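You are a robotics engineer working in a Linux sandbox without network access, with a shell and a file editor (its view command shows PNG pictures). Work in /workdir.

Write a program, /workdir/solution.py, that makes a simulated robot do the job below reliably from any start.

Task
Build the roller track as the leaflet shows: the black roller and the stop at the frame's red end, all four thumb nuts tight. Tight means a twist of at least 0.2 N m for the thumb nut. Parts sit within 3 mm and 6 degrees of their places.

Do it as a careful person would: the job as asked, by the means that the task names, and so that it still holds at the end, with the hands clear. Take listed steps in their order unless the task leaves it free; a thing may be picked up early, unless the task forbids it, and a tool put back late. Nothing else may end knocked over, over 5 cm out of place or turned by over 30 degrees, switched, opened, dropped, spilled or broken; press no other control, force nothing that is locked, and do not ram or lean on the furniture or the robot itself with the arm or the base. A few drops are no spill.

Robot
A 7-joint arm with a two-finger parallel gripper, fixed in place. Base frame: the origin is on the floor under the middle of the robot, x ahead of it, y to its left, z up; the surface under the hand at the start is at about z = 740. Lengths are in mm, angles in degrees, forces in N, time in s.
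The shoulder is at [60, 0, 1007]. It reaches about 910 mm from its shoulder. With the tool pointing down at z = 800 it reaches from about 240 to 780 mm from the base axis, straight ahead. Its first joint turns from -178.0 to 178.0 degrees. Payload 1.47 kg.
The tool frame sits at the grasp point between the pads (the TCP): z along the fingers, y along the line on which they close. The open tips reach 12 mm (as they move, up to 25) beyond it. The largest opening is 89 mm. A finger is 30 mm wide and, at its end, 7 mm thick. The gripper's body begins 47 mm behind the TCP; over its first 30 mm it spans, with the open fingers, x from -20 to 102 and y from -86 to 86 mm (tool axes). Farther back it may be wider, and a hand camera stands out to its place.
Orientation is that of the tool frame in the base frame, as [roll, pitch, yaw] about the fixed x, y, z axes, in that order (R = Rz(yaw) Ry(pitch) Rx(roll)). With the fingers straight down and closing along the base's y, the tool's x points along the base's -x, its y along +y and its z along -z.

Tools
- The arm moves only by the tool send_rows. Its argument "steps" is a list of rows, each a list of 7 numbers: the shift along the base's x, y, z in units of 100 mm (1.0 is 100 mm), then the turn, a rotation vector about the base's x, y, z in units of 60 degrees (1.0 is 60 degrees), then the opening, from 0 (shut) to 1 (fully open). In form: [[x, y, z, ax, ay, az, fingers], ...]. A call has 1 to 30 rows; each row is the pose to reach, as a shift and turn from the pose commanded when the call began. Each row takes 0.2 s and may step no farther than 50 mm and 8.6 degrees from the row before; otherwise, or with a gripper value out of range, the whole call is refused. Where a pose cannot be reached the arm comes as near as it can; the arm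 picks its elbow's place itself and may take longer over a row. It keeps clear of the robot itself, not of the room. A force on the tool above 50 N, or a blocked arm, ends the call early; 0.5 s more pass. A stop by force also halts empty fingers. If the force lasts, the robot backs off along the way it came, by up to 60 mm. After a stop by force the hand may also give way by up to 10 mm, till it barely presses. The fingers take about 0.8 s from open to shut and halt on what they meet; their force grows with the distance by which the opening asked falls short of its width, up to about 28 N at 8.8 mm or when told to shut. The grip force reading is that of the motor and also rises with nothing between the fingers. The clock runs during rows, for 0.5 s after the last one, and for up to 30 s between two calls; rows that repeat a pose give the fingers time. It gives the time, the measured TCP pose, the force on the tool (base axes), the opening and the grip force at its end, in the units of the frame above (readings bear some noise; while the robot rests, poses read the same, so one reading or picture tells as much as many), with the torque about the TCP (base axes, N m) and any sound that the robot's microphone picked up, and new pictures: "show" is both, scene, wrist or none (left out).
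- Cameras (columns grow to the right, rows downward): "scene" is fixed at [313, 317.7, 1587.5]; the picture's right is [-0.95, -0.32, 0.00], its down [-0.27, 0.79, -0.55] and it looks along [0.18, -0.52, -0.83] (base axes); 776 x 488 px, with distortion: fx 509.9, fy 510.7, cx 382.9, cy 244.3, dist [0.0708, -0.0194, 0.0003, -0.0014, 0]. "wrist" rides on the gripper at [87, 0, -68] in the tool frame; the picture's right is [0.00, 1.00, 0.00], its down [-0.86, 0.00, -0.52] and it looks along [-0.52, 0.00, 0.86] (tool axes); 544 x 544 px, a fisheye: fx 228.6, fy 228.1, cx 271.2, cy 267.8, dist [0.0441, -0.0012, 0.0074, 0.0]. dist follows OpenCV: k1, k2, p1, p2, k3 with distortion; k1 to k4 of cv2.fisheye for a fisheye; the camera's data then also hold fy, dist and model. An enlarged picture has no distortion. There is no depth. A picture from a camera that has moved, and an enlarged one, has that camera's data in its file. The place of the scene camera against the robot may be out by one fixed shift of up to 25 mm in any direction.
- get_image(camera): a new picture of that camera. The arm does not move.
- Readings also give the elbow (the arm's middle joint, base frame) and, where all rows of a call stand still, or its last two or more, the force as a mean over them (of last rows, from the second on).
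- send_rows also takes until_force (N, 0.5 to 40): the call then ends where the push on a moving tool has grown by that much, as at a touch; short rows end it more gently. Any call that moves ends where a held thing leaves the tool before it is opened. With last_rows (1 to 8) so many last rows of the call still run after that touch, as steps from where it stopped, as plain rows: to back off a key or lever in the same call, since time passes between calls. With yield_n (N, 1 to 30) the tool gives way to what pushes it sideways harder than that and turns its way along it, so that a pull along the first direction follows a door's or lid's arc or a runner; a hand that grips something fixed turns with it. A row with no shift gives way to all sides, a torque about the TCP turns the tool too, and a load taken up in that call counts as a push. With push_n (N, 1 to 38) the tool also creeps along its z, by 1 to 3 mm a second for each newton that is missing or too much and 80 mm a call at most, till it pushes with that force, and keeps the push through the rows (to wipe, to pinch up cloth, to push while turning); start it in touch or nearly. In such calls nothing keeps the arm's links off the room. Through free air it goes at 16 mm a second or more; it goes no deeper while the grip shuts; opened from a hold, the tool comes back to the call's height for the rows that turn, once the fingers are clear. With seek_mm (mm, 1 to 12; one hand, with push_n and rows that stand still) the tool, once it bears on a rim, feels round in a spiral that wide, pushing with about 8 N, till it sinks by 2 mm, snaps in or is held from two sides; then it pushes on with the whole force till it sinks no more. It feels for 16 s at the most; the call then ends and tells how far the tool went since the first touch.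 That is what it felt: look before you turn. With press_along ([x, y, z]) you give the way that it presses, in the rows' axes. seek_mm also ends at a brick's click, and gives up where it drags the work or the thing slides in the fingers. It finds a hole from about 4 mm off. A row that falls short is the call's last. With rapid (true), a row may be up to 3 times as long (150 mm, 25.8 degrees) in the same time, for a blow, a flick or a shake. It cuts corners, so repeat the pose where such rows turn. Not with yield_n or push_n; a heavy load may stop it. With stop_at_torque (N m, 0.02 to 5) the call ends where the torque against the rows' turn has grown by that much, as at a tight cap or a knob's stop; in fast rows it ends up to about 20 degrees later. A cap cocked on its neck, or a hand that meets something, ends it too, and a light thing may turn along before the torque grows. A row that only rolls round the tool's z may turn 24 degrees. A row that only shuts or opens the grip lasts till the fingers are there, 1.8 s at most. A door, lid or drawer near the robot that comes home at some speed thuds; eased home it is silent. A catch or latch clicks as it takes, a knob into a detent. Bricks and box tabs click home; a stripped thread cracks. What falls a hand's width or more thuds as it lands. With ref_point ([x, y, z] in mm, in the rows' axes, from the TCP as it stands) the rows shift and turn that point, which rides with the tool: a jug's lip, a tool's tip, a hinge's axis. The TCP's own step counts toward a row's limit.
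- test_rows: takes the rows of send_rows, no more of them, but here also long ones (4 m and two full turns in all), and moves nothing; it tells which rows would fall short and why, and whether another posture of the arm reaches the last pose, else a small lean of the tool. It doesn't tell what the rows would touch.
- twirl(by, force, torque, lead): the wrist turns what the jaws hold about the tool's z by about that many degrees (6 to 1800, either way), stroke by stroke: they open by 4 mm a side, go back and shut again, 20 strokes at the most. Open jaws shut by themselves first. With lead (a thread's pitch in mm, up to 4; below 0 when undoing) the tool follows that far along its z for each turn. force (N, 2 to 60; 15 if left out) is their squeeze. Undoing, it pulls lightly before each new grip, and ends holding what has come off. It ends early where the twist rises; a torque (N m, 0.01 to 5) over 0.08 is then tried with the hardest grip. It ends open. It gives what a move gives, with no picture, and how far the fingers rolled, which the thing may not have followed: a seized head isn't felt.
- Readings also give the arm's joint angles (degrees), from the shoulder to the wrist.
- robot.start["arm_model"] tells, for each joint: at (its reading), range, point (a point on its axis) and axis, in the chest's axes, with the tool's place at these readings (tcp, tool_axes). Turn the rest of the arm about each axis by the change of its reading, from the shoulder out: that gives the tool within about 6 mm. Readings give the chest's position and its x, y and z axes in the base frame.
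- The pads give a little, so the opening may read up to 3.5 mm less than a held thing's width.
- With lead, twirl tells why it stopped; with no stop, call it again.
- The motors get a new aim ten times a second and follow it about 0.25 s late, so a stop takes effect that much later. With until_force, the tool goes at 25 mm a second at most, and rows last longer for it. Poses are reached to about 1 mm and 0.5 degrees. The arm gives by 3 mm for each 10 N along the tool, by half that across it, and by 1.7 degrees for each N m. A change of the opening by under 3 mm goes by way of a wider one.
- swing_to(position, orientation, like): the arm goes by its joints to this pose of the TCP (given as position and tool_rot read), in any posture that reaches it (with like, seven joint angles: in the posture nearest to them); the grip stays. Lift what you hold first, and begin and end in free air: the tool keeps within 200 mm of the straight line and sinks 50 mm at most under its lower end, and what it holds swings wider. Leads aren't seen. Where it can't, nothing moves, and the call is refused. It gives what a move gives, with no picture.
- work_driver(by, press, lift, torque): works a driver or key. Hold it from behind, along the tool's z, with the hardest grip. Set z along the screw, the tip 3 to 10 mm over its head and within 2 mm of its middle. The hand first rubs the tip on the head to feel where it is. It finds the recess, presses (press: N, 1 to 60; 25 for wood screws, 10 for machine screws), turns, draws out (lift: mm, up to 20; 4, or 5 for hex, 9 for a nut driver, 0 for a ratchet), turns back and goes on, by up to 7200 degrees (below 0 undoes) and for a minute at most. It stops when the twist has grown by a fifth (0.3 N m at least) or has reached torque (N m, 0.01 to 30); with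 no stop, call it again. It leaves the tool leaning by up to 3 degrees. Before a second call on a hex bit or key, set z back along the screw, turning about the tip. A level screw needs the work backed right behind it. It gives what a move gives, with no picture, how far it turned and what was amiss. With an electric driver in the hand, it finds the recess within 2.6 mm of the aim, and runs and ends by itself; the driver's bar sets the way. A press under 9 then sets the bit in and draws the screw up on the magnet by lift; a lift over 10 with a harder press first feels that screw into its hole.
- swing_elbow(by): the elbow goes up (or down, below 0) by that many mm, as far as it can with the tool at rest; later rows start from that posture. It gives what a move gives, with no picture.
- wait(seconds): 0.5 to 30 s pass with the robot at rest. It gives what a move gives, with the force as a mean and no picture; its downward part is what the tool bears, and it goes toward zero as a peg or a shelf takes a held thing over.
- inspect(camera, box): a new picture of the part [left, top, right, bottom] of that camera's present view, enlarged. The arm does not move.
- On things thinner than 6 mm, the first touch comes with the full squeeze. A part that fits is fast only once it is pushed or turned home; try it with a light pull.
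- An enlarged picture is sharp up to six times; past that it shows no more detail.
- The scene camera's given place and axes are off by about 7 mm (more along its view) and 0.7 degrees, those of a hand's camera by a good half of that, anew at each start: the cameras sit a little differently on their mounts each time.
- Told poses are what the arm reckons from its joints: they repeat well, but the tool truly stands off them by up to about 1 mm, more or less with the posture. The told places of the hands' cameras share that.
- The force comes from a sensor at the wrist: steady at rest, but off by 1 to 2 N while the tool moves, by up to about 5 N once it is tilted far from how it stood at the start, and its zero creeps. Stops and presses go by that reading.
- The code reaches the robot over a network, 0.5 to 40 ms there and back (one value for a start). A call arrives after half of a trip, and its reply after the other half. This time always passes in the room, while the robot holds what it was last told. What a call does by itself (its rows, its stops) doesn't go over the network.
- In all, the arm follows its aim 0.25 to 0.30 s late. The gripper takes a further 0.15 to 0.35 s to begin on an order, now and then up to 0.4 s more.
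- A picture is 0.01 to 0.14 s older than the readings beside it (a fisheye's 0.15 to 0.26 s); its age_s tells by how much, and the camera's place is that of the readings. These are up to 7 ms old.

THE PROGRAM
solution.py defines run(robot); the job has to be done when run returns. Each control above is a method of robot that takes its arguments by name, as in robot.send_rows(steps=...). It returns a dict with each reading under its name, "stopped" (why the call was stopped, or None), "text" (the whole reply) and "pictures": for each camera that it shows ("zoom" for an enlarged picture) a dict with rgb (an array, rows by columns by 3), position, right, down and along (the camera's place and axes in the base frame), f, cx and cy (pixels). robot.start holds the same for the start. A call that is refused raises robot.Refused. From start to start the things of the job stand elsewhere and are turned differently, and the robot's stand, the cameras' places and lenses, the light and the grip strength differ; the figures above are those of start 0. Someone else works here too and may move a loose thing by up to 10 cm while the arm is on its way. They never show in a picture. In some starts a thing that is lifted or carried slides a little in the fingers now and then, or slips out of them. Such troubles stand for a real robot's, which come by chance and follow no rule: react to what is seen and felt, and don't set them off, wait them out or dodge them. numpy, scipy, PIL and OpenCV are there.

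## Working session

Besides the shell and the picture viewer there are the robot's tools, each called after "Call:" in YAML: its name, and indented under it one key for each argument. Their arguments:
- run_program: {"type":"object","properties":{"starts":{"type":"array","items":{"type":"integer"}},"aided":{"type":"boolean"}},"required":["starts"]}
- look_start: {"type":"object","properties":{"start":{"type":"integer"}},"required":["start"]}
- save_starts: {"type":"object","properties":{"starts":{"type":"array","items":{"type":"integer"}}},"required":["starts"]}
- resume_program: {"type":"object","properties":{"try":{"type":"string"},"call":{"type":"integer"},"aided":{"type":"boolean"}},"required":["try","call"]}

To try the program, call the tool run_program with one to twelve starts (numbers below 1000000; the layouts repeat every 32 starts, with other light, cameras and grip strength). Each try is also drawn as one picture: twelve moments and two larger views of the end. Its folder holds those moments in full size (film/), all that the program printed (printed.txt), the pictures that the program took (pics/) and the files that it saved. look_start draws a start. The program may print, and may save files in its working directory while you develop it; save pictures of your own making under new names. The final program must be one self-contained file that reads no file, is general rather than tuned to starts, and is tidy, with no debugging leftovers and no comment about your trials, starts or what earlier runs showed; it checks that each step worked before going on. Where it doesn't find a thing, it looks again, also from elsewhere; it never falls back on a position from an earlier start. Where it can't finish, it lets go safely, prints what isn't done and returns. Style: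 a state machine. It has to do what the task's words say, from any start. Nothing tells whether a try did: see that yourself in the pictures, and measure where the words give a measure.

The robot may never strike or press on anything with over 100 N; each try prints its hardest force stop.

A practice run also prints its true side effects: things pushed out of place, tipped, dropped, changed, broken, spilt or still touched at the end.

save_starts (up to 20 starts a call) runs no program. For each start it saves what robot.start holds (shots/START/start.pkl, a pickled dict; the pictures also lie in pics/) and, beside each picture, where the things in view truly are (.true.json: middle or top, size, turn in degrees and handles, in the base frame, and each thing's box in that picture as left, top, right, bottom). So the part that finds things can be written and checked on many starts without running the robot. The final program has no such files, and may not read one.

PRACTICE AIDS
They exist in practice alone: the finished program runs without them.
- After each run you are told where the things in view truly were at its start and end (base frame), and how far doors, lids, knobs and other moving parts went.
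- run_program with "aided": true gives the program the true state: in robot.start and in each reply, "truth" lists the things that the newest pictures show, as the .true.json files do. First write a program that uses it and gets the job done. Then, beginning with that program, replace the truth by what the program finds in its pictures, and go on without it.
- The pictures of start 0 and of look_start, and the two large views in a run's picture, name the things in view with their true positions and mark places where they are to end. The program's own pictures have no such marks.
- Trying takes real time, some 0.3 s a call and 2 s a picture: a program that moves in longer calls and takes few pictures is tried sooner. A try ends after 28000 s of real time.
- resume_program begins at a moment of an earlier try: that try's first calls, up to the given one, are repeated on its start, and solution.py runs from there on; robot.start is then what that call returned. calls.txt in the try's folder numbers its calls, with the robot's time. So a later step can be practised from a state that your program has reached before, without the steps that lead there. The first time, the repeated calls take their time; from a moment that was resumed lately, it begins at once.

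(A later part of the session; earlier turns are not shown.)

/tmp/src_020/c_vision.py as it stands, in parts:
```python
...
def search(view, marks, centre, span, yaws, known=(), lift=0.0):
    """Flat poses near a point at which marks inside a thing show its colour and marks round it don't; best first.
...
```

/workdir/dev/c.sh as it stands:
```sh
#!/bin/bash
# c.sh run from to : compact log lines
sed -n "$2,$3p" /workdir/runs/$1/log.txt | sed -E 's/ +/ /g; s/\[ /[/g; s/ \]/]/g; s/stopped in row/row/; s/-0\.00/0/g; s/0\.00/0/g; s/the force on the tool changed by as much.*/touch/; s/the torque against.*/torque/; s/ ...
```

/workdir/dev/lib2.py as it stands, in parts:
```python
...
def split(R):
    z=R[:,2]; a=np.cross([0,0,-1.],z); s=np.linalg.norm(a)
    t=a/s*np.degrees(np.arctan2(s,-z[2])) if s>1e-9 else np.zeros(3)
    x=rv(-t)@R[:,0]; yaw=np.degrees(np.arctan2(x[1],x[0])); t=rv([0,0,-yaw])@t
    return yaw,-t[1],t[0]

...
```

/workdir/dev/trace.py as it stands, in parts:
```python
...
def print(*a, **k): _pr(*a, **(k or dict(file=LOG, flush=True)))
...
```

View /workdir/v/a.png

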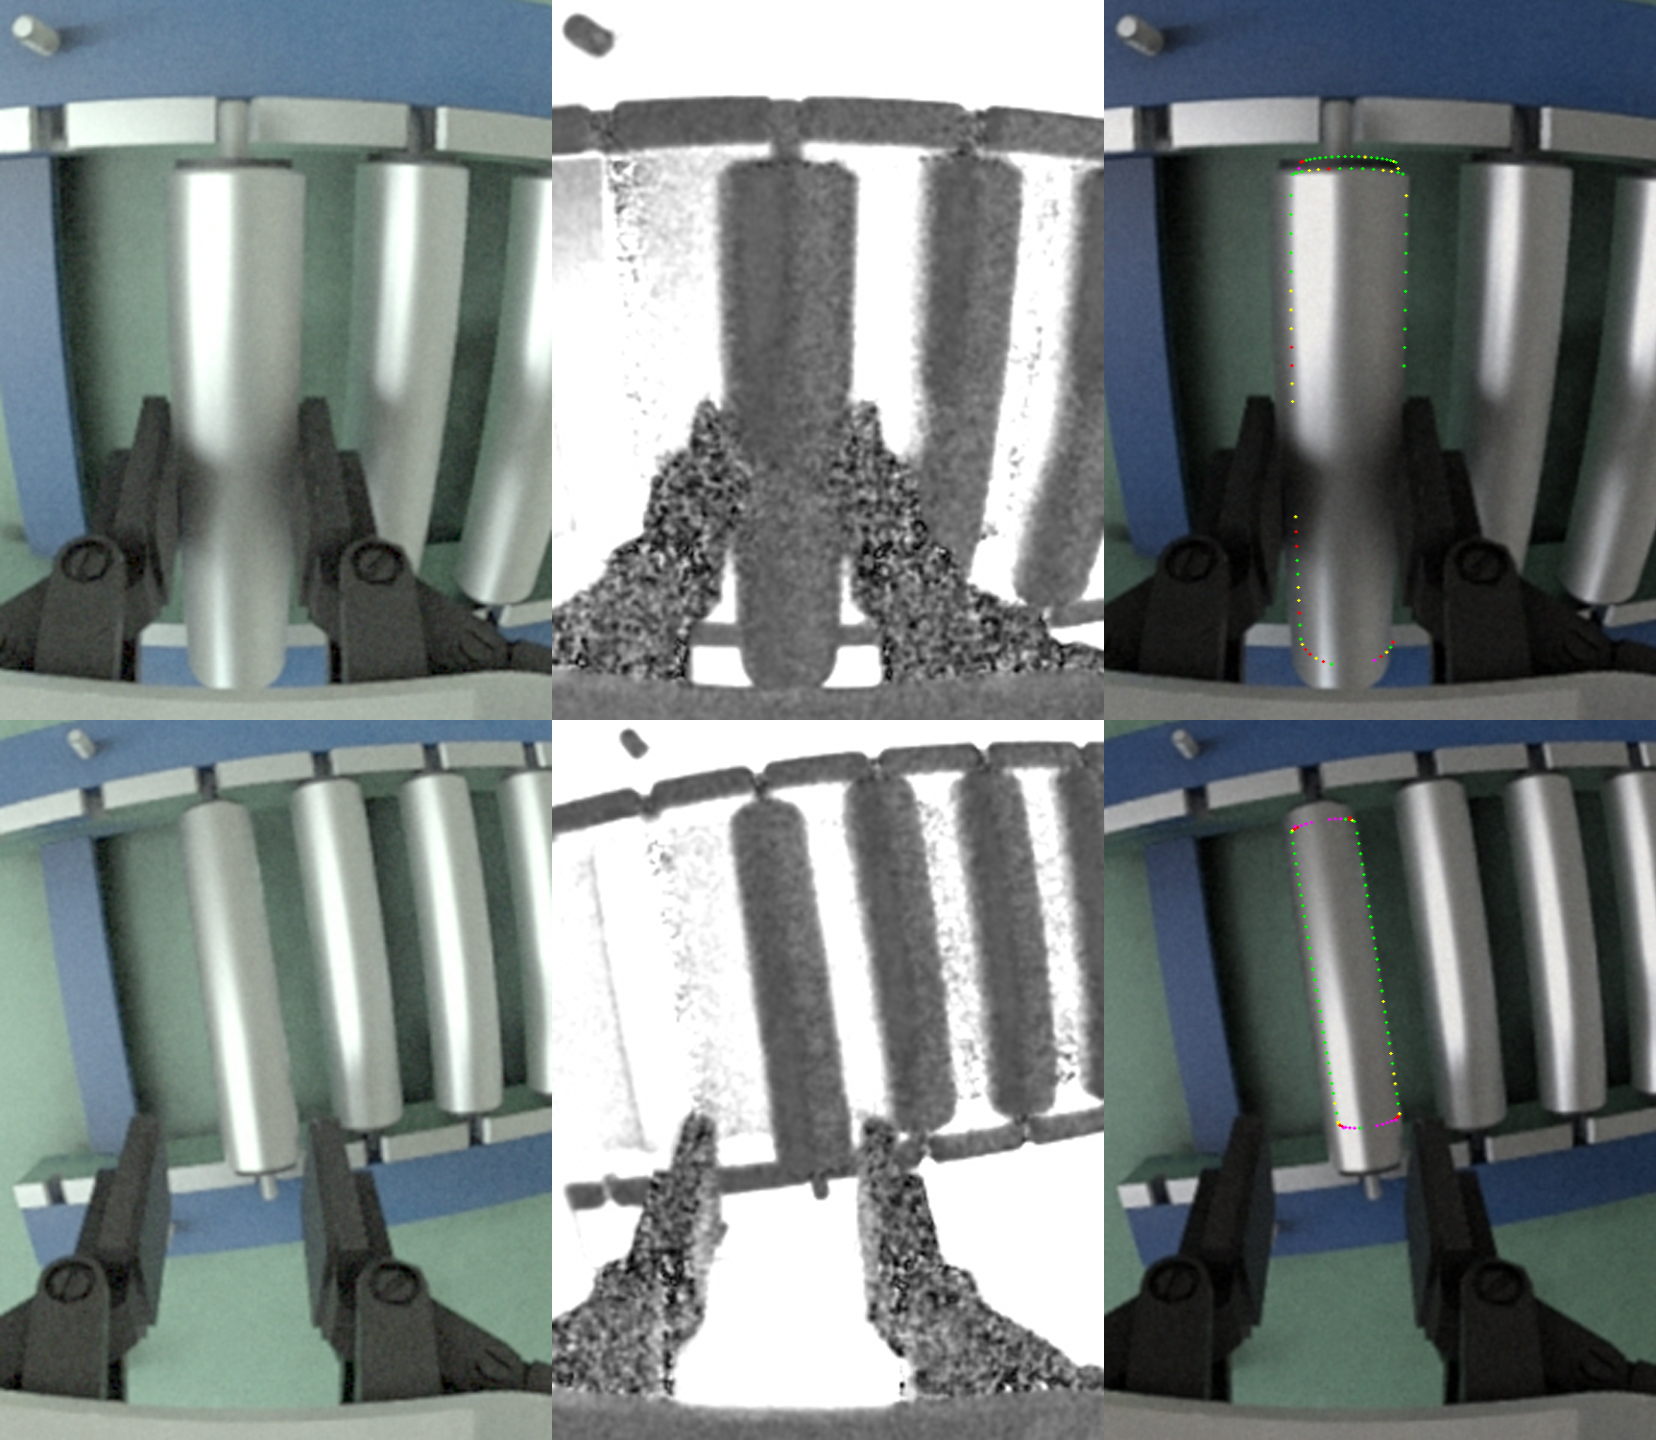

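```bash
cd /workdir && W=170; export W; dev/c.sh 021_start12 17 36; echo; dev/c.sh 021_start12 272 300; echo; dev/c.sh 021_start17 296 326; echo; dev/c.sh 021_start26 541 570
```

```text
== survey | 
 #15 t24.4 n11 [416.7 -148. 1130.1] [-22.5 25.1 -0.2] e [0.1 0.1 0.1] F [-0.1 -0. 0.1] T [0.04 -0.01 0.02] w 88.8 0.1 S380 
 #16 LOOK 6
 fit FRAME q0.90 s490 (499.9 -182.4 739.8 | -0.01 0.01 -89.17) moved (-0.1 0.2 -0.2 | -0.01 0.01 -0.03) 0.1s
 parts 0.2s
 parts 0.3s (637.2 -563.0 747.0 | 0 0 5.44)
 parts 1.3s (458.1 -438.6 740.0 | 0 0 -1.68) (452.7 -510.0 740.0 | 0 0 0.05)
 parts 0.1s (306.5 -121.3 740.0 | 0 0 -0.01) (308.6 -64.9 740.0 | 0 0 -0.01) (344.3 -225.6 740.0 | 0 0 -0.01) (259.0 -346.4 740.0 | 0 0 0.01)
== approach | steel roller in slot 1 
!! SETBACK no part is in sight that the hand can take
Setback at steel roller in slot 1: no part is in sight that the hand can take.
== recover | steel roller in slot 1 
 #17 t28.1 n1 [416.7 -148.1 1130.1] [-22.5 25.1 -0.2] e [0.1 -0.1 0.] F [-0. -0.2 -0.2] T [0.02 -0.01 0.02] w 33.3 0.0 S380 
 #18 t29.2 n1 [416.7 -148.1 1130.1] [-22.5 25.1 -0.2] e [0.1 -0.1 0.] F [-0. -0.2 -0.1] T [0.02 -0.02 0.03] w 33.3 0.0 S380 
== hunt | steel roller in slot 1 
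 #19 t31.8 n8 [370.6 -129. 890.] [-22.3 3.1 -0.1] e [0.1 -0.2 0.] F [0.2 -0.4 -0.4] T [0.05 -0.02 0.01] w 33.3 0.2 S277 
 #20 LOOK 7
 fit FRAME q0.94 s280 (499.5 -182.7 739.9 | 0.01 0 -89.13) moved (0.3 -0.4 -0.1 | 0.01 0 0.04) 0.1s
 parts 0.2s
 strays 2.1s

== take | far rail 
 #133 t221.6 n1 [457.8 -437.8 808.] [-1.7 -0.2 0.1] e [0.3 0.5 0.3] F [0. 0. -0.4] T [-0.02 -0.05 0.01] w 16.0 0.1 S519 
 #134 t223.8 n8 until_for=8 [457.4 -438.9 771.6] [-1.7 0.1 -0.3] e [-0.1 -0.6 -0.1] F [-0.2 0.2 -0.3] T [-0.02 -0.03 0.01] w 16.0 0.1 S515 
 #135 t225.2 n1 [457.6 -438.9 771.7] [-1.8 0.1 -0.3] e [0.1 -0.6 -0.] F [-0.1 0.3 -0.2] T [-0.01 0.01 -0.01] w 4.0 26.1 S515 
 #136 t226.3 n3 [457.2 -438.3 801.8] [-1.7 0.2 -0.3] e [-0.3 -0. 0.1] F [-0.2 0.4 -0.4] T [-0.06 -0.03 0.] w 0.0 21.0 S516 
== align | far rail held (0.0 0.0 31.7 | 180 0 0)
 #137 t227.3 n15 [460.9 -440.9 830.6] [-1.6 0.9 -0.9] e [-58.7 -258.4 -46.1] F [1.8 -0.9 4.8] T [0.07 0.15 -0.01] w 0.0 22.0 S519 STOP row 3: the held thing left the tool
!! SETBACK row 3: the held thing left the tool; the commanded pose is now the measured one
Setback at far rail: row 3: the held thing left the tool; the commanded pose is now the measured one.
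== recover | far rail held (0.0 0.0 31.7 | 180 0 0)
 #138 t229.1 n1 [460.9 -441.4 831.] [-1.8 0.8 -1.] e [0. -0.5 0.4] F [-0.2 0.2 -0.1] T [-0.01 -0.05 0.01] w 14.1 0.0 S519 
 #139 t230.6 n3 [457.2 -438.8 873.3] [-1.8 0.2 -0.4] e [-3.7 2.1 -7.3] F [-0.5 0.3 -0.1] T [-0.03 -0.06 0.01] w 14.1 0.0 S526 STOP short 
== hunt | far rail 
 #140 t233.4 n9 [427.2 -402.9 889.5] [-47.7 20.7 0.1] e [-0.1 1. -0.5] F [-0.4 0.1 -0.2] T [-0.04 -0.04 0.02] w 14.1 0.0 S396 
 #141 LOOK 36
 fit track q0.91 s282 (499.5 -182.0 739.7 | -0.02 0.02 -89.19) moved (-0.8 -0.1 -0.3 | -0.02 0.02 -0.11) 0.1s
 parts 3.1s (452.7 -509.3 740.0 | 0 0 0.08) (457.2 -438.4 740.0 | 0 0 -1.85)
== approach | far rail 
 #142 t242.2 n21 [457.9 -438.4 831.8] [178.4 -0.2 -0.1] e [0.7 -0. 0.1] F [-0.3 -0.2 -0.3] T [0. -0.06 0.01] w 16.0 0.1 S521 
 #143 LOOK 37
 parts 2.5s (457.6 -438.4 740.0 | 0 0 -1.97) (452.9 -509.4 740.0 | 0 0 -0.23)
== take | far rail 
 #144 t246.2 n1 [456.9 -438.5 808.3] [177.9 -0.2 -0.1] e [-0.7 -0.1 0.6] F [-0.2 0.1 -0.7] T [-0.02 -0.04 0.] w 16.0 0.1 S517 
 #145 t248.4 n8 until_for=8 [457.2 -438.9 771.3] [177.9 0.2 0.1] e [-0.4 -0.5 -0.4] F [-0.3 0.2 -0.2] T [-0.03 -0.05 0.02] w 16.0 0.0 S516 
 #146 t249.7 n1 [458.2 -438.1 772.] [177.9 0.2 0.1] e [0.6 0.3 0.3] F [-0.4 0.3 -0.2] T [-0.04 -0.07 0.06] w 4.0 25.9 S516 
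 #147 t251.1 n4 [457.9 -438. 802.] [177.9 0.2 0.2] e [0.3 0.4 0.3] F [-0.4 0.2 -2.3] T [-0.05 -0.07 0.01] w 4.0 25.7 S517 
== align | far rail held (-0.0 0.0 31.7 | 180 0 180)
 #149 t260.2 n38 [520. -182. 876.8] [90.5 0.3 0.1] e [0.5 -0.3 0.1] F [-0.3 0.2 -2.2] T [-0.02 -0.04 0.] w 4.0 25.6 S436 
 #150 LOOK 38

 fit RAIL q0.39 s6 (540.1 225.4 797.9 | 0 4.14 138.72) moved (0.6 -1.2 -0.0 | -0.01 -0.01 0.39) 0.0s
 fit RAIL q0.21 s-22 (539.4 226.1 798.1 | -0.05 -4.19 138.58) moved (1.6 -1.2 -0.0 | -0.02 -0.01 0.24) 0.0s
 fit RAIL q0.29 s-8 (539.0 223.6 806.0 | -0.01 -0.01 138.33) moved (0.2 0.9 0.0 | 0 0 -0.01) 0.0s
== approach | nut far rail at the red end 
 #149 t258.4 n14 [288.2 232.3 841.5] [45.4 9.9 -0.1] e [-0.7 0.1 0.4] F [0.8 0.1 -0.2] T [-0.02 0.05 0.02] w 42.2 0.1 S218 
 #150 LOOK 38
 parts 0.2s (462.5 177.1 740.0 | 0 0 -0.01) (514.1 129.2 740.0 | 0 0 -0.02) (290.3 233.8 740.0 | 0 0 -0.05) (358.8 276.3 740.0 | 0 0 -0.08)
== take | nut far rail at the red end 
 #151 t259.8 n1 [288.7 231.7 817.2] [45.4 9.9 -0.1] e [0.5 0.1 0.1] F [0.6 0.3 0.1] T [-0.01 0.04 0.02] w 42.2 0.0 S212 
 #152 t261.9 n8 until_for=8 [288.1 232. 781.5] [45.4 10.2 0.2] e [-0.1 0.4 0.4] F [0.2 0.1 0.2] T [-0.03 0.04 0.01] w 42.2 0.0 S207 
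 #153 t263.2 n1 [288.2 232. 781.4] [45.4 10.2 0.2] e [-0. 0.4 0.3] F [0.2 0.1 0.4] T [-0.02 0.06 0.03] w 0.0 19.0 S207 
!! SETBACK the fingers didn't close on the part
Setback at nut far rail at the red end: the fingers didn't close on the part.
== recover | nut far rail at the red end held (-3.0 0.0 41.1 | 180 -10 0)
 #154 t264.6 n1 [288.2 232. 781.4] [45.4 10.2 0.2] e [-0. 0.4 0.3] F [0.2 0. 0.4] T [-0.02 0.04 0.01] w 36.0 0.0 S207 
 #155 t266.1 n3 [288. 231.9 831.4] [45.4 10.2 0.2] e [-0.2 0.3 0.3] F [0.1 -0. 0.3] T [-0.03 0.05 0.] w 36.0 0.0 S214 
== hunt | nut far rail at the red end 
 #156 t268.0 n5 [253.3 195.9 889.9] [45.8 0.1 0.] e [0.2 -0.5 -0.1] F [-0.3 -0.1 0.4] T [-0.04 0.03 0.01] w 36.0 0.0 S237 
 #157 LOOK 39
 fit track q0.98 s44 (589.8 280.5 740.0 | -0.01 0 -41.69) moved (-0.1 0.3 0.0 | -0.01 0 -0.02) 0.1s
 parts 0.2s (514.1 129.2 740.0 | 0 0 -0.02) (462.2 176.5 740.0 | 0 0 -0.02) (358.3 276.1 740.0 | 0 0 -0.08) (290.5 289.3 740.0 | 0 0 -0.08)
== approach | nut far rail at the red end 
 #158 t270.7 n5 [288.3 287.5 841.7] [51.2 9.9 0.1] e [-0.3 0.6 0.6] F [0.7 0.5 -0.2] T [-0.05 0.04 0.01] w 42.2 0.1 S258 
 #159 LOOK 40
 parts 0.2s (514.1 129.2 740.0 | 0 0 -0.02) (462.2 176.5 740.0 | 0 0 -0.02) (358.3 276.4 740.0 | 0 0 -0.07) (290.6 289.7 740.0 | 0 0 -0.06)
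== take | nut far rail at the red end 
 #160 t272.1 n1 [289.6 287.1 816.5] [51.8 10.1 -0.] e [0.9 -0.2 -0.6] F [0.4 0.3 -0.] T [0. 0.04 0.02] w 42.2 0.0 S253 
 #161 t274.2 n8 until_for=8 [288.5 287.4 780.9] [51.3 10. -0.1] e [-0.2 0.1 -0.2] F [0. 0. 0.3] T [0. 0.01 0.02] w 42.2 0.1 S249 
 #162 t275.9 n1 [288.8 287.5 780.7] [51.4 10. 0.] e [0.1 0.2 -0.4] F [0.1 0.1 0.3] T [-0.05 0.02 0.01] w 26.5 22.5 S250 
 #163 t277.0 n3 [289. 287.1 811.3] [51.4 10.1 0.1] e [0.3 -0.2 0.2] F [0.3 0.5 0.2] T [-0.08 0.04 0.01] w 26.5 23.0 S251 
== align | nut far rail at the red end held (-3.0 0.0 41.1 | 180 -10 0)

 #346 t639.9 n1 [404.3 -403.4 839.2] [11.2 0. -0.1] e [0.6 -1.4 0.8] F [3.8 -4.4 -0.2] T [0.07 0.06 0.38] w 26.8 27.7 S461 
 #347 t641.7 n1 [404.2 -403.4 839.1] [11.2 0. -0.1] e [0.5 -1.4 0.7] F [0.6 -0.7 0.2] T [0.06 0.05 0.] w 35.6 0.2 S461 
 #348 t643.5 n5 rapid=True [403.9 -404. 839.4] [70.6 0.1 -0.1] e [-0.1 -0.5 0.2] F [0.2 0. -0.1] T [0.01 0.04 0.01] w 35.6 0.0 S461 
 #349 t644.9 n2 [404. -403.8 869.3] [70.5 0.1 -0.1] e [0. -0.3 0.1] F [0.2 -0.1 0.1] T [0.03 0.06 0.] w 35.6 0.0 S467 
== approach | nut near rail at the plain end 
 #351 t653.3 n32 [353.7 -430.4 838.4] [-160.4 0.1 0.1] e [-0.3 -0. -0.5] F [0.6 -0.6 -0.4] T [0. 0.03 0.] w 41.6 0.0 S452 
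 #352 LOOK 46
 parts 0.1s (354.6 -431.0 740.0 | 0 0 -0.07)
== take | nut near rail at the plain end 
 #353 t655.1 n1 [354.1 -430.8 815.] [-160.9 0. 0.1] e [-0.5 0.2 0.1] F [0.5 -0.4 -0.3] T [0.03 0.06 0.] w 41.6 0.3 S449 
 #354 t657.3 n8 until_for=8 [354.6 -431.3 779.1] [-160.9 0. 0.1] e [0. -0.3 0.2] F [0.7 0.2 0.1] T [-0.03 0.11 0.] w 41.6 0.0 S446 
 #355 t658.7 n1 [354.6 -431. 778.8] [-160.5 -0. 0.1] e [0. 0. -0.1] F [0.4 -0.1 -0.1] T [0.01 0.06 0.] w 0.0 23.0 S446 
!! SETBACK the fingers didn't close on the part
Setback at nut near rail at the plain end: the fingers didn't close on the part.
== recover | nut near rail at the plain end held (0.0 0.0 38.9 | 180 0 0)
 #356 t660.1 n1 [354.9 -431. 779.8] [-160.5 -0. 0.1] e [0.3 0. 0.9] F [0.4 -0.2 -0.1] T [0.04 0.05 0.] w 36.0 0.1 S446 
 #357 t661.7 n3 [354.5 -431.3 829.3] [-160.5 -0. 0.1] e [-0.1 -0.3 0.4] F [0.4 -0. 0.1] T [0.04 0.09 0.] w 36.0 0.0 S451 
== hunt | nut near rail at the plain end 
 #358 t666.1 n17 [327.1 -390. 890.8] [-55.6 14.2 -0.2] e [0.7 -0.3 0.8] F [0.3 0.1 -0.1] T [-0.01 0.03 0.] w 36.0 0.1 S354 
 #359 LOOK 47
 fit track q0.80 s224 (500.7 -294.2 739.7 | -0.03 0.01 -90.44) moved (0.2 0.2 -0.3 | -0.03 0.01 -0.11) 0.2s
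 parts 0.2s (315.3 -368.7 740.0 | 0 0 -0.05)
== approach | nut near rail at the plain end 
 #360 t668.7 n4 [314.6 -369.2 837.9] [-55.3 -0. -0.2] e [-0.7 -0.5 -1.] F [0.5 -0.8 -0.8] T [0.03 0.04 0.] w 42.0 0.0 S380 
 #361 LOOK 48
 parts 0.1s (314.8 -369.1 740.0 | 0 0 -0.07)
== take | nut near rail at the plain end 
 #362 t670.1 n1 [315.3 -369.4 815.1] [-55.3 -0. -0.1] e [0.5 -0.3 0.2] F [0.3 -0.4 -0.5] T [0.01 0.05 0.] w 42.0 0.0 S377 
 #363 t672.3 n8 until_for=8 [315.3 -368.8 779.] [-55.3 0.1 -0.1] e [0.5 0.3 0.1] F [0.5 -0.2 0.] T [0.03 0.08 0.01] w 42.0 0.0 S373 
 #364 t674.3 n1 [315.3 -368.8 779.1] [-55.3 0.1 -0.1] e [0.5 0.3 0.2] F [0.3 -0.2 0.2] T [0.05 0.06 0.01] w 27.2 27.1 S373 
```

```bash
cd /workdir && W=190; export W; dev/c.sh 021_start19 226 258; echo; dev/c.sh 021_start24 551 590; echo; dev/c.sh 021_start25 551 580
```

```text
== approach | stop in slot 8 
 #114 t207.7 n9 [861.2 -102.4 852.2] [55.3 15.2 -36.1] e [0.2 -0.4 0.2] F [0.4 0.3 0.5] T [-0.02 0.12 -0.01] w 41.6 0.0 S594 
 #115 LOOK 31
 parts 0.3s (897.9 -123.3 747.0 | 0 0 55.21)
== take | stop in slot 8 
 #116 t210.2 n1 [871.9 -108.9 832.4] [54.9 15.1 -35.7] e [-0.4 0.8 -0.2] F [0.6 0.2 0.4] T [-0.03 0.12 -0.01] w 41.6 0.2 S607 
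 #117 t212.3 n8 until_for=8 [890.1 -121.8 803.7] [54.9 15.1 -35.7] e [0.4 0. 0.2] F [0.2 0.2 0.8] T [-0.03 0.1 -0.01] w 41.6 0.1 S629 
 #118 t213.4 n1 [889.8 -121.5 805.8] [55.2 15.3 -36.1] e [0.1 0.3 2.3] F [-0.2 0.4 1.9] T [-0.02 0.16 -0.01] w 16.8 28.1 S627 
 #119 t215.5 n4 [876. -111.1 828.] [55.2 15.3 -36.1] e [0.8 0.6 0.2] F [0.3 0.6 -0.1] T [-0.08 0.09 -0.05] w 12.0 27.6 S611 
== align | stop in slot 8 held (-3.5 0.0 59.0 | 180 -15.00 0)
 #120 t218.6 n7 [749.4 43. 855.] [44. 15.1 0.] e [0.2 -0.1 0.] F [0.4 0.4 -0.2] T [-0.07 0.08 0.02] w 12.0 27.7 S573 
 #121 LOOK 32
 held STOP q1.00 s49 (751.6 44.9 796.0 | 0 -0.10 43.98) moved (-0.7 -0.2 -0.0 | 0 0 -0.02) 0.0s
 fit track q0.95 s328 (644.9 156.6 740.1 | 0 0.01 -46.12) moved (-0.1 0.2 0.1 | 0 0.01 -0.07) 0.1s
== insert | stop in slot 8 held (-2.8 0.2 59.0 | 180 -15.00 0.02)
 #122 t220.0 n2 [749.8 44.1 845.2] [44. 15.1 0.] e [0.2 0.3 0.2] F [0.2 0.3 -0.] T [-0.07 0.02 0.01] w 12.0 28.1 S572 
 #123 t221.5 n13 yield_n=2 until_for=7 [749.9 44.4 841.1] [44. 15.1 0.1] e [0.2 0.4 21.1] F [0. 0.6 -0.3] T [-0.07 0.07 -0.01] w 12.0 27.5 S572 STOP row 5: touch
!! SETBACK the part doesn't go onto its seat
Setback at stop in slot 8: the part doesn't go onto its seat.
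== recover | stop in slot 8 held (-2.8 0.2 59.0 | 180 -15.00 0.02)
 #124 t223.2 n6 yield_n=2 until_for=7 [750.2 44.5 863.7] [44. 15.1 0.] e [0.3 0.1 0.6] F [0.3 0.3 -0.1] T [-0.08 0.05 0.01] w 12.0 28.6 S575 
== align | stop in slot 8 held (-2.8 0.2 59.0 | 180 -15.00 0.02)
 #125 t224.4 n1 [749.7 43.6 867.2] [44. 15.1 0.] e [0.1 -0.2 0.2] F [0.3 0.2 -0.] T [-0.05 0.04 0.03] w 12.0 27.8 S575 
 #126 LOOK 33
 held STOP q1.00 s49 (751.8 45.0 808.2 | 0.01 -0.10 43.95) moved (-0.4 -0.2 -0.0 | 0 0 -0.03) 0.0s
 fit track q0.92 s342 (644.8 156.8 739.9 | 0.01 0 -46.08) moved (-0.2 -0.0 -0.1 | 0.01 0 0.03) 0.1s
== insert | stop in slot 8 held (-2.4 0.4 59.0 | 179.99 -15.00 0.05)
 #127 t225.8 n2 [749.9 44.4 845.4] [44. 15.1 0.] e [0.3 -0.1 0.5] F [0.3 0.1 0.] T [-0.06 0.04 0.02] w 12.0 27.9 S572 
 #128 t228.4 n13 yield_n=2 until_for=7 [749.9 44.5 831.5] [44. 15.4 0.] e [0.2 0.1 11.6] F [0.7 0.3 1.4] T [-0.11 0.09 0.03] w 12.0 28.3 S570 STOP row 11: touch
== release | stop in slot 8 held (-2.4 0.4 59.0 | 179.99 -15.00 0.05)
 #129 t229.5 n1 [749.8 44.5 831.5] [44. 15.3 0.1] e [-0.1 0. 0.] F [0.4 0.4 0.8] T [-0.1 0.07 0.01] w 22.0 0.0 S571 
== check | stop in slot 8 
 #130 t231.4 n5 [711.2 83.5 888.2] [43.9 14.8 0.1] e [-0.2 -0.6 -0.7] F [0. 0.4 0.6] T [-0.09 0.06 0.02] w 22.0 0.0 S543 

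 #353 t654.3 n8 until_for=8 [369.7 -442.1 778.5] [-54.9 0.2 -0.1] e [0.4 0.3 -0.4] F [-0.4 0. -0.7] T [-0.01 -0.05 0.01] w 41.6 0.1 S463 
 #354 t656.1 n1 [369.5 -442.2 778.6] [-55. 0.2 -0.1] e [0.2 0.2 -0.3] F [-0.2 -0.2 -0.8] T [0.02 0. 0.01] w 26.4 28.3 S463 
 #355 t657.3 n3 [369.2 -442.2 808.7] [-55. 0.2 -0.1] e [-0.1 0.2 -0.2] F [-0.4 0.1 -1.2] T [-0.01 -0.06 0.01] w 26.4 28.3 S465 
== align | nut near rail at the plain end held (0.0 0.0 38.9 | 180 0 0)
 #356 t660.3 n10 [450.4 -167.1 869.1] [-30.8 -0. 0.1] e [0.3 0.4 0.2] F [-0.1 -0.2 -1.4] T [0.02 -0.03 0.01] w 26.0 27.7 S365 
 #357 LOOK 48
 held NUT q0.96 s66 (450.1 -167.1 832.8 | 0.10 -0.19 -30.80) moved (-0.2 -0.2 2.6 | 0 -0.19 0) 0.0s
 fit track q0.94 s138 (545.0 -279.4 739.7 | 0.01 0 -90.79) moved (0.7 0.3 -0.3 | 0.01 0 -0.06) 0.1s
== insert | nut near rail at the plain end held (0.3 0.2 36.3 | 180 0.19 0)
 #358 t661.9 n2 [450.8 -167.9 845.7] [-30.8 -0. 0.1] e [-0.1 0.1 -0.3] F [0.2 -0.2 -1.4] T [0.02 0.03 0.01] w 26.0 27.9 S360 
 #359 t663.4 n8 yield_n=2 until_for=6 [450.7 -167.9 841.1] [-30.8 -0.1 0.1] e [-0.1 0. 10.1] F [-0.6 0.2 -0.4] T [0.06 0. 0.01] w 26.0 27.9 S359 STOP row 6: touch
== feel | nut near rail at the plain end held (0.3 0.2 36.3 | 180 0.19 0)
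 #360 t681.0 n1 push_n=8 seek_mm=5 press_alo=[0, 0, -1] [449.5 -167.5 835.7] [-31.1 1.2 0.3] e [-1.2 0.4 -5.4] F [0.2 0.4 6.3] T [0.02 -0.03 0.] w 26.0 27.6 S351 
 seek [-0.5, 0.1, -0.2] None
 #361 t682.1 n3 yield_n=2 until_for=6 [449.5 -167.5 835.7] [-31.1 1.1 0.3] e [0. 0. 4.7] F [0. 0.1 -0.4] T [0. 0.02 0.03] w 26.0 28.0 S351 STOP row 3: touch
!! SETBACK the nut doesn't go onto its stud
Setback at nut near rail at the plain end: the nut doesn't go onto its stud.
== recover | nut near rail at the plain end held (0.3 0.2 36.3 | 180 0.19 0)
 #362 t683.0 n6 yield_n=2 until_for=7 [449.4 -167.4 836.5] [-31.1 1.2 0.4] e [-0.1 0.1 -21.2] F [-0.4 -0.3 -1.2] T [0.05 -0.04 0.01] w 26.0 28.0 S351 STOP row 2: touch
 #363 t684.4 n1 [449.5 -167.5 835.7] [-31.1 1.1 0.4] e [0.1 -0.1 -0.8] F [-0. -0.4 -0.9] T [0.08 0.01 0.01] w 36.0 0.1 S351 
 #364 t686.0 n3 [449.1 -167.3 885.7] [-31.1 1.1 0.4] e [-0.3 0.1 -0.8] F [-0.3 -0.2 -1.2] T [0.05 0.02 0.01] w 36.0 0.1 S364 
== check | nut near rail at the plain end 
 #365 t687.4 n2 [451.1 -168.2 896.1] [-30.7 -0.4 -0.1] e [0.2 -0.2 0.1] F [-0.3 -0.2 -1.1] T [0.05 -0.02 0.01] w 36.0 0.0 S377 
 #366 LOOK 49
 fit track q0.96 s128 (544.9 -279.4 739.8 | 0.01 0.01 -90.78) moved (0.0 -0.1 -0.2 | 0.01 0.01 0.01) 0.1s
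 fit NUT q0.88 s78 (450.9 -168.4 801.5 | 0.14 -0.15 -90.78) moved (0.3 0.5 1.7 | 0.13 -0.16 0) 0.0s
 fit NUT q0.88 s78 (450.5 -168.2 800.8 | 0.17 -0.14 -90.78) moved (0.1 0.1 7.0 | 0.16 -0.15 0) 0.0s
== screw_on | nut near rail at the plain end 
 strokes Strokes(centre=array([450.37, -168.09, 800.]), pitch=0, first=np.float64(96.70415917319868), last=np.float64(-143.29584082680134))
 #367 t692.6 n19 [449.8 -167.8 868.6] [96.6 0.1 0.1] e [-0.6 0.3 0.2] F [-0. -0.4 -1.1] T [0.05 -0.04 0.01] w 36.0 0.1 S365 
 #368 t694.4 n6 until_for=8 [450.4 -167.8 838.1] [96.6 0.1 0.2] e [0. 0.3 -1.1] F [0. -0.3 -0.9] T [0.04 0.01 0.01] w 36.0 0.0 S359 
 #369 t695.6 n1 [450.8 -167.9 839.2] [96.6 0.1 0.1] e [0.4 0.2 -0.] F [-0.1 -0.2 -1.1] T [0.01 0.01 0.01] w 26.8 27.4 S359 
 #370 t698.8 n13 rapid=True stop_at_t=0.12 [450.3 -167.5 838.3] [-143.6 -0.1 0.] e [-0.1 0.6 -0.1] F [-1.3 2.5 0.2] T [0.05 -0.08 0.03] w 26.8 27.6 S357 
 #371 t700.0 n1 [450.6 -168.5 838.] [-143.1 -0.1 -0.1] e [0.2 -0.4 -0.4] F [-0.5 0.7 -0.7] T [0.02 -0.02 0.01] w 35.6 0.2 S358 
 #372 t703.6 n14 rapid=True [450.8 -168.1 838.5] [96.7 0. 0.] e [0.4 -0. -0.7] F [-0.2 -0.3 -1.2] T [0.05 -0.03 0.01] w 35.6 0.2 S358 
 #373 t704.8 n1 [450.2 -168.2 838.4] [96.7 -0. 0.1] e [-0.2 -0.1 -0.8] F [-1.4 -0.4 -0.9] T [0.03 0.05 0.02] w 26.8 27.7 S358 
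 #374 t708.0 n13 rapid=True stop_at_t=0.12 [450.5 -167.5 837.8] [-143. -0.1 -0.] e [0.2 0.6 -0.6] F [-2.5 1.7 -0.7] T [0.08 -0.02 0.03] w 26.8 27.9 S357 
 #375 t709.2 n1 [451. -168.8 838.] [-143.5 -0.1 -0.] e [0.7 -0.7 -0.4] F [-1.2 0.5 -1.1] T [0.07 -0.04 0.01] w 35.6 0.0 S358 
 #376 t712.8 n14 rapid=True [450.9 -168.6 839.] [96.6 0. -0.] e [0.6 -0.5 -0.2] F [-0.2 -0.4 -1.4] T [0.05 -0.03 0.01] w 35.6 0.0 S358 
 #377 t714.0 n1 [450.4 -168.6 838.9] [96.6 -0. 0.1] e [0.1 -0.5 -0.3] F [-1. -0.5 -1.1] T [0.06 0.04 0.02] w 26.8 27.8 S358 

 #353 t667.2 n8 until_for=8 [512.2 40.3 778.6] [5.1 -0.1 -0.3] e [0.1 -0.2 -0.3] F [0.5 0.2 0.6] T [-0.02 0.07 -0.03] w 41.6 0.0 S379 
 #354 t669.1 n1 [512.3 40.1 778.7] [5.1 -0.1 -0.4] e [0.2 -0.4 -0.2] F [0.4 0. 0.6] T [0. 0.06 -0.02] w 26.8 25.6 S379 
 #355 t670.6 n4 [512.2 40.5 809.] [5.1 -0.1 -0.3] e [0.1 0. 0.1] F [0.1 0.6 0.3] T [-0.07 0.02 -0.02] w 26.8 25.7 S382 
== align | nut near rail at the plain end held (0.0 0.0 38.9 | 180 0 0)
 #356 t673.4 n9 [429.5 269.8 869.] [43.3 0.2 0.1] e [-0. -0.1 0.1] F [0.6 0.1 0.] T [0.01 0.01 -0.02] w 26.8 26.0 S396 
 #357 LOOK 48
 held NUT q0.96 s66 (429.5 269.9 830.1 | 0.10 -0.20 43.30) moved (-0.1 0.0 -0.0 | 0 0 0) 0.0s
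 fit track q0.86 s122 (574.6 256.4 739.8 | 0.02 -0.02 -46.40) moved (-0.5 0.2 -0.2 | 0.02 -0.02 0.23) 0.1s
== insert | nut near rail at the plain end held (0.1 -0.0 38.9 | -180 0 0)
 #358 t675.0 n2 [428.8 270.2 848.] [43.3 -0.3 -0.2] e [-0.5 0.3 -0.7] F [0.9 0.2 -0.1] T [0.01 0.03 -0.02] w 26.8 25.9 S392 
 #359 t676.4 n8 yield_n=2 until_for=6 [429.1 270.3 844.] [43.4 -0.3 -0.2] e [0.1 0.2 10.3] F [0.9 -0.1 0.1] T [0.01 0.1 -0.02] w 26.8 25.9 S392 STOP row 5: touch
== feel | nut near rail at the plain end held (0.1 -0.0 38.9 | -180 0 0)
 #360 t693.8 n1 push_n=8 seek_mm=5 press_alo=[0, 0, -1] [427.4 266.6 838.2] [39.7 1.4 0.8] e [-1.7 -3.7 -5.8] F [0.8 0.7 7.8] T [0.07 -0.05 -0.03] w 26.4 25.3 S380 STOP short 
 seek [-1.8, -2.8, -0.7] None
 #361 t694.9 n3 yield_n=2 until_for=6 [427.2 266.7 838.2] [41.1 1.1 0.3] e [-0.2 0.1 4.5] F [0.5 0.2 0.9] T [-0.12 0.05 -0.04] w 26.4 25.8 S381 STOP row 3: touch
!! SETBACK the nut doesn't go onto its stud
Setback at nut near rail at the plain end: the nut doesn't go onto its stud.
== recover | nut near rail at the plain end held (0.1 -0.0 38.9 | -180 0 0)
 #362 t695.8 n6 yield_n=2 until_for=7 [427.3 266.7 838.3] [41.1 1.2 0.4] e [0.1 0. -21.9] F [0.6 -0.2 0.3] T [0.03 0.1 -0.02] w 26.4 25.8 S381 STOP row 2: touch
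 #363 t697.0 n1 [427.2 266.6 838.2] [41.1 1.2 0.4] e [-0.1 -0.1 -0.1] F [0.5 0.1 0.5] T [0. 0.05 -0.02] w 36.4 0.0 S381 
 #364 t698.5 n3 [427.1 266.8 888.2] [41.1 1.2 0.4] e [-0.2 0.1 -0.1] F [0.4 -0.1 0.9] T [0.02 0.08 -0.02] w 36.4 0.2 S394 
== check | nut near rail at the plain end 
 #365 t699.9 n2 [429. 269.8 898.4] [43.3 -0.1 -0.4] e [-0.3 -0.1 -0.3] F [0.3 0.1 0.8] T [-0.03 0.03 -0.02] w 36.4 0.0 S406 
 #366 LOOK 49
 fit track q0.89 s128 (574.6 254.8 739.6 | 0.01 0.01 -46.13) moved (1.2 -1.2 -0.4 | 0.01 0.01 0.27) 0.1s
 fit NUT q0.88 s76 (428.9 268.4 801.4 | 0.30 -0.22 -46.13) moved (-0.8 0.5 1.8 | 0.29 -0.23 0) 0.0s
 fit NUT q0.89 s78 (428.7 268.2 800.9 | 0.35 -0.23 -46.13) moved (-0.8 0.1 7.2 | 0.34 -0.24 0) 0.0s
== screw_on | nut near rail at the plain end 
 strokes Strokes(centre=array([429.12, 267.53, 800.]), pitch=0, first=np.float64(155.93374158284433), last=np.float64(-84.06625841715567))
 #367 t704.6 n17 [429.4 268. 869.] [156. -0. 0.1] e [0.3 0.5 0.6] F [0.6 -0. 0.4] T [0.06 0.04 -0.02] w 36.4 0.1 S396 
```

```bash
cd /workdir && ls runs | sed 's/_start.*//' | uniq -c | tr '\n' ' '; echo; grep -H -B2 "held thing left" runs/*/log.txt | grep "#" | sed -E 's/ +/ /g; s/\[ /[/g; s/ q \[[^]]*\]//; s/F \[.*w /w /; s/runs.//; s/.log.txt//' | cut -c1-190; echo; grep -H "^ *held" runs/0{18,19,20,21}*/log.txt | python3 -c "
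import sys,re
for l in sys.stdin:
    m=re.search(r'moved \((.*?)\)',l); v=[float(x) for x in m.group(1).replace('|','').split()]
    if abs(v[0])>3.5 or abs(v[2])>3 or abs(v[4])>2.5: print(re.sub(r' +',' ',l.strip())[5:170])
"
```

```text
      1 002       1 004       1 005       1 006       4 007       2 008       4 009       1 010       1 011       1 012       4 013       1 014       6 015       6 016       1 017       1 018       8 019      12 020      12 021 
015_start3- #48 t78.5 n3 [31.1 482.7 802.1] [177.3 0.3 -0. ] e [-0. -0.4 -3.8] w 27.7 27.8 S410 
015_start3: #49 t80.4 n14 [176.8 529.8 845.9] [144.6 -0. 0.1] e [-276.7 21.6 26. ] w the measured one 
016_start2- #74 t124.2 n3 [573.9 119.6 806. ] [93.4 -0.1 -0.1] e [0.1 0.1 0.1] w 27.6 28.2 S454 
016_start2: #75 t126.0 n16 [578.5 -8. 849.3] [60.3 -0.1 0.1] e [84.1 240. 29.4] w the measured one 
016_start3- #74 t119.4 n3 [37.2 590.2 805.8] [177.1 0. 0.3] e [0.5 -0.2 -0.1] w 27.7 28.0 S518 
016_start3: #75 t121.3 n14 [168.3 581.1 849.9] [144.9 -0.2 -0. ] e [-197. 74.2 30. ] w the measured one 
016_start7- #202 t295.5 n4 [292.8 -50. 808.6] [-12.3 0.3 -0.1] e [0.4 -0. -0.3] w 0.0 13.7 S168 
016_start7: #203 t296.3 n11 [293.2 -50.2 817.2] [-12.4 0.3 -0.1] e [-335.6 36.6 -41.7] w the measured one 
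017_start23- #1 t239.9 n2 [687.1 190.1 871.4] [131.6 29.8 -0.3] e [-0.4 -1.8 1.5] w 6.7 28.7 S648 
017_start23- #2 LOOK 0
017_start23: #3 t241.6 n3 [609.9 122.9 859.6] [134.3 29.9 -0.3] e [-0.5 2.4 -0.3] w the measured one 
019_start3- #22 t39.5 n3 [23.4 324.2 806.2] [176.7 0.2 -0.1] e [0. -0.5 0.3] w 27.7 28.0 S254 
019_start3: #23 t41.8 n18 [176.9 463.1 849.5] [141.7 -0.4 0.3] e [-364.9 -48.2 29.6] w the measured one 
019_start6- #262 t462.1 n2 [575.7 416. 876.4] [32.3 -2. -0.3] e [0.1 -3.2 -9.1] w 26.7 28.0 S607 STOP short 
019_start6: #263 t463.6 n3 [574.8 437.7 897.6] [32.9 2.8 -0.1] e [1.7 12. 34.7] w the measured one 
020_start14- #126 t223.1 n3 [470.3 -530.6 802.2] [-1. 0.2 0.1] e [-0.5 -0.4 0.5] w 3.9 21.7 S596 
020_start14: #127 t224.9 n15 [492.4 -456.7 876.9] [-24.9 0.5 0.2] e [-1.9 -192.1 0.2] w the measured one 
020_start3- #80 t138.0 n3 [37.3 590.3 806.4] [177.2 -0.1 0.1] e [0.6 0.5 0.5] w 0.0 18.8 S517 
020_start3: #81 t138.8 n14 [36.2 593.1 815.8] [177.3 -0.1 -0.6] e [-328.9 86.7 -4.1] w the measured one 
021_start12- #136 t226.3 n3 [457.2 -438.3 801.8] [-1.7 0.2 -0.3] e [-0.3 -0. 0.1] w 0.0 21.0 S516 
021_start12: #137 t227.3 n15 [460.9 -440.9 830.6] [-1.6 0.9 -0.9] e [-58.7 -258.4 -46.1] w the measured one 

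019_start3/log.txt: held STEEL_ROLLER q0.80 s64 (498.0 509.1 801.9 | -0.10 1.52 90.98) moved (0.1 -0.3 -4.8 | -0.00 1.32 -0.01) 0.0s
019_start3/log.txt: held RAIL q0.98 s79 (386.9 527.6 838.8 | -0.20 -0.02 1.31) moved (-0.1 0.3 -6.1 | 0.00 -0.02 0.01) 0.0s
019_start3/log.txt: held RAIL q0.99 s96 (389.1 488.0 840.7 | -0.38 -0.50 -178.95) moved (-0.7 -0.1 -3.9 | 0.01 -0.50 0.06) 0.0s
020_start11/log.txt: held RAIL q1.00 s98 (337.7 526.2 838.0 | -0.29 0.39 178.97) moved (0.8 -0.1 -7.5 | -0.00 0.39 -0.05) 0.1s
020_start13/log.txt: held STOP q0.94 s50 (482.8 508.3 782.9 | 0.39 8.10 92.59) moved (-6.3 0.1 -13.1 | 0.00 8.20 0.03) 0.1s
020_start13/log.txt: held RAIL q1.00 s86 (325.9 527.8 841.4 | -0.19 0.02 2.59) moved (-1.3 -0.2 -3.5 | 0.01 -0.38 -0.10) 0.0s
020_start3/log.txt: held STOP q1.00 s94 (233.9 501.7 791.9 | 0.00 5.24 91.15) moved (-2.9 -0.0 -3.9 | 0.00 5.24 0.05) 0.1s
020_start3/log.txt: held RAIL q0.98 s95 (389.4 487.7 840.4 | 0.01 -0.04 -179.16) moved (-0.9 -0.2 -4.7 | 0.01 -0.04 0.04) 0.1s
020_start4/log.txt: held RAIL q0.93 s72 (520.2 -299.3 841.8 | 0.10 0.55 89.01) moved (0.3 0.6 -3.4 | -0.00 0.45 -0.09) 0.0s
021_start10/log.txt: held RAIL q0.99 s80 (409.2 -368.3 838.9 | -0.10 -0.07 93.92) moved (-0.3 0.3 -6.0 | 0.00 0.03 -0.08) 0.0s
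021_start24/log.txt: held STEEL_ROLLER q0.96 s88 (543.7 -345.3 802.3 | -0.20 0.91 -0.36) moved (-0.4 -0.2 -4.9 | 0.00 1.01 0.14) 0.0s
021_start27/log.txt: held STEEL_ROLLER q0.82 s71 (712.2 175.2 803.6 | 0.00 0.90 41.91) moved (-0.8 0.3 -3.4 | 0.00 0.90 0.01) 0.0s
021_start27/log.txt: held STEEL_ROLLER q0.81 s56 (566.3 335.9 790.8 | -0.50 7.43 42.00) moved (-0.4 -1.9 -15.7 | -0.01 7.43 -0.11) 0.0s
021_start27/log.txt: held STEEL_ROLLER q0.73 s52 (566.3 340.3 812.9 | 0.20 -3.44 42.05) moved (1.1 0.0 -6.2 | 0.01 -3.26 0.05) 4.0s
021_start27/log.txt: held STEEL_ROLLER q0.77 s63 (566.2 338.3 815.4 | 0.01 -0.99 42.14) moved (0.6 0.2 -3.4 | 0.01 -0.76 0.06) 3.9s
021_start27/log.txt: held STEEL_ROLLER q0.82 s62 (569.7 339.3 790.4 | -0.00 5.25 42.03) moved (3.0 -1.7 -16.5 | -0.00 5.05 -0.17) 0.2s
021_start27/log.txt: held STEEL_ROLLER q0.79 s60 (567.0 338.0 802.9 | -0.08 -4.12 42.01) moved (1.2 -0.2 -4.3 | 0.00 -4.27 0.00) 1.5s
021_start27/log.txt: held STEEL_ROLLER q0.79 s60 (566.3 339.0 825.7 | 0.01 0.58 42.07) moved (1.1 0.6 -5.2 | 0.01 0.70 0.04) 2.0s
```

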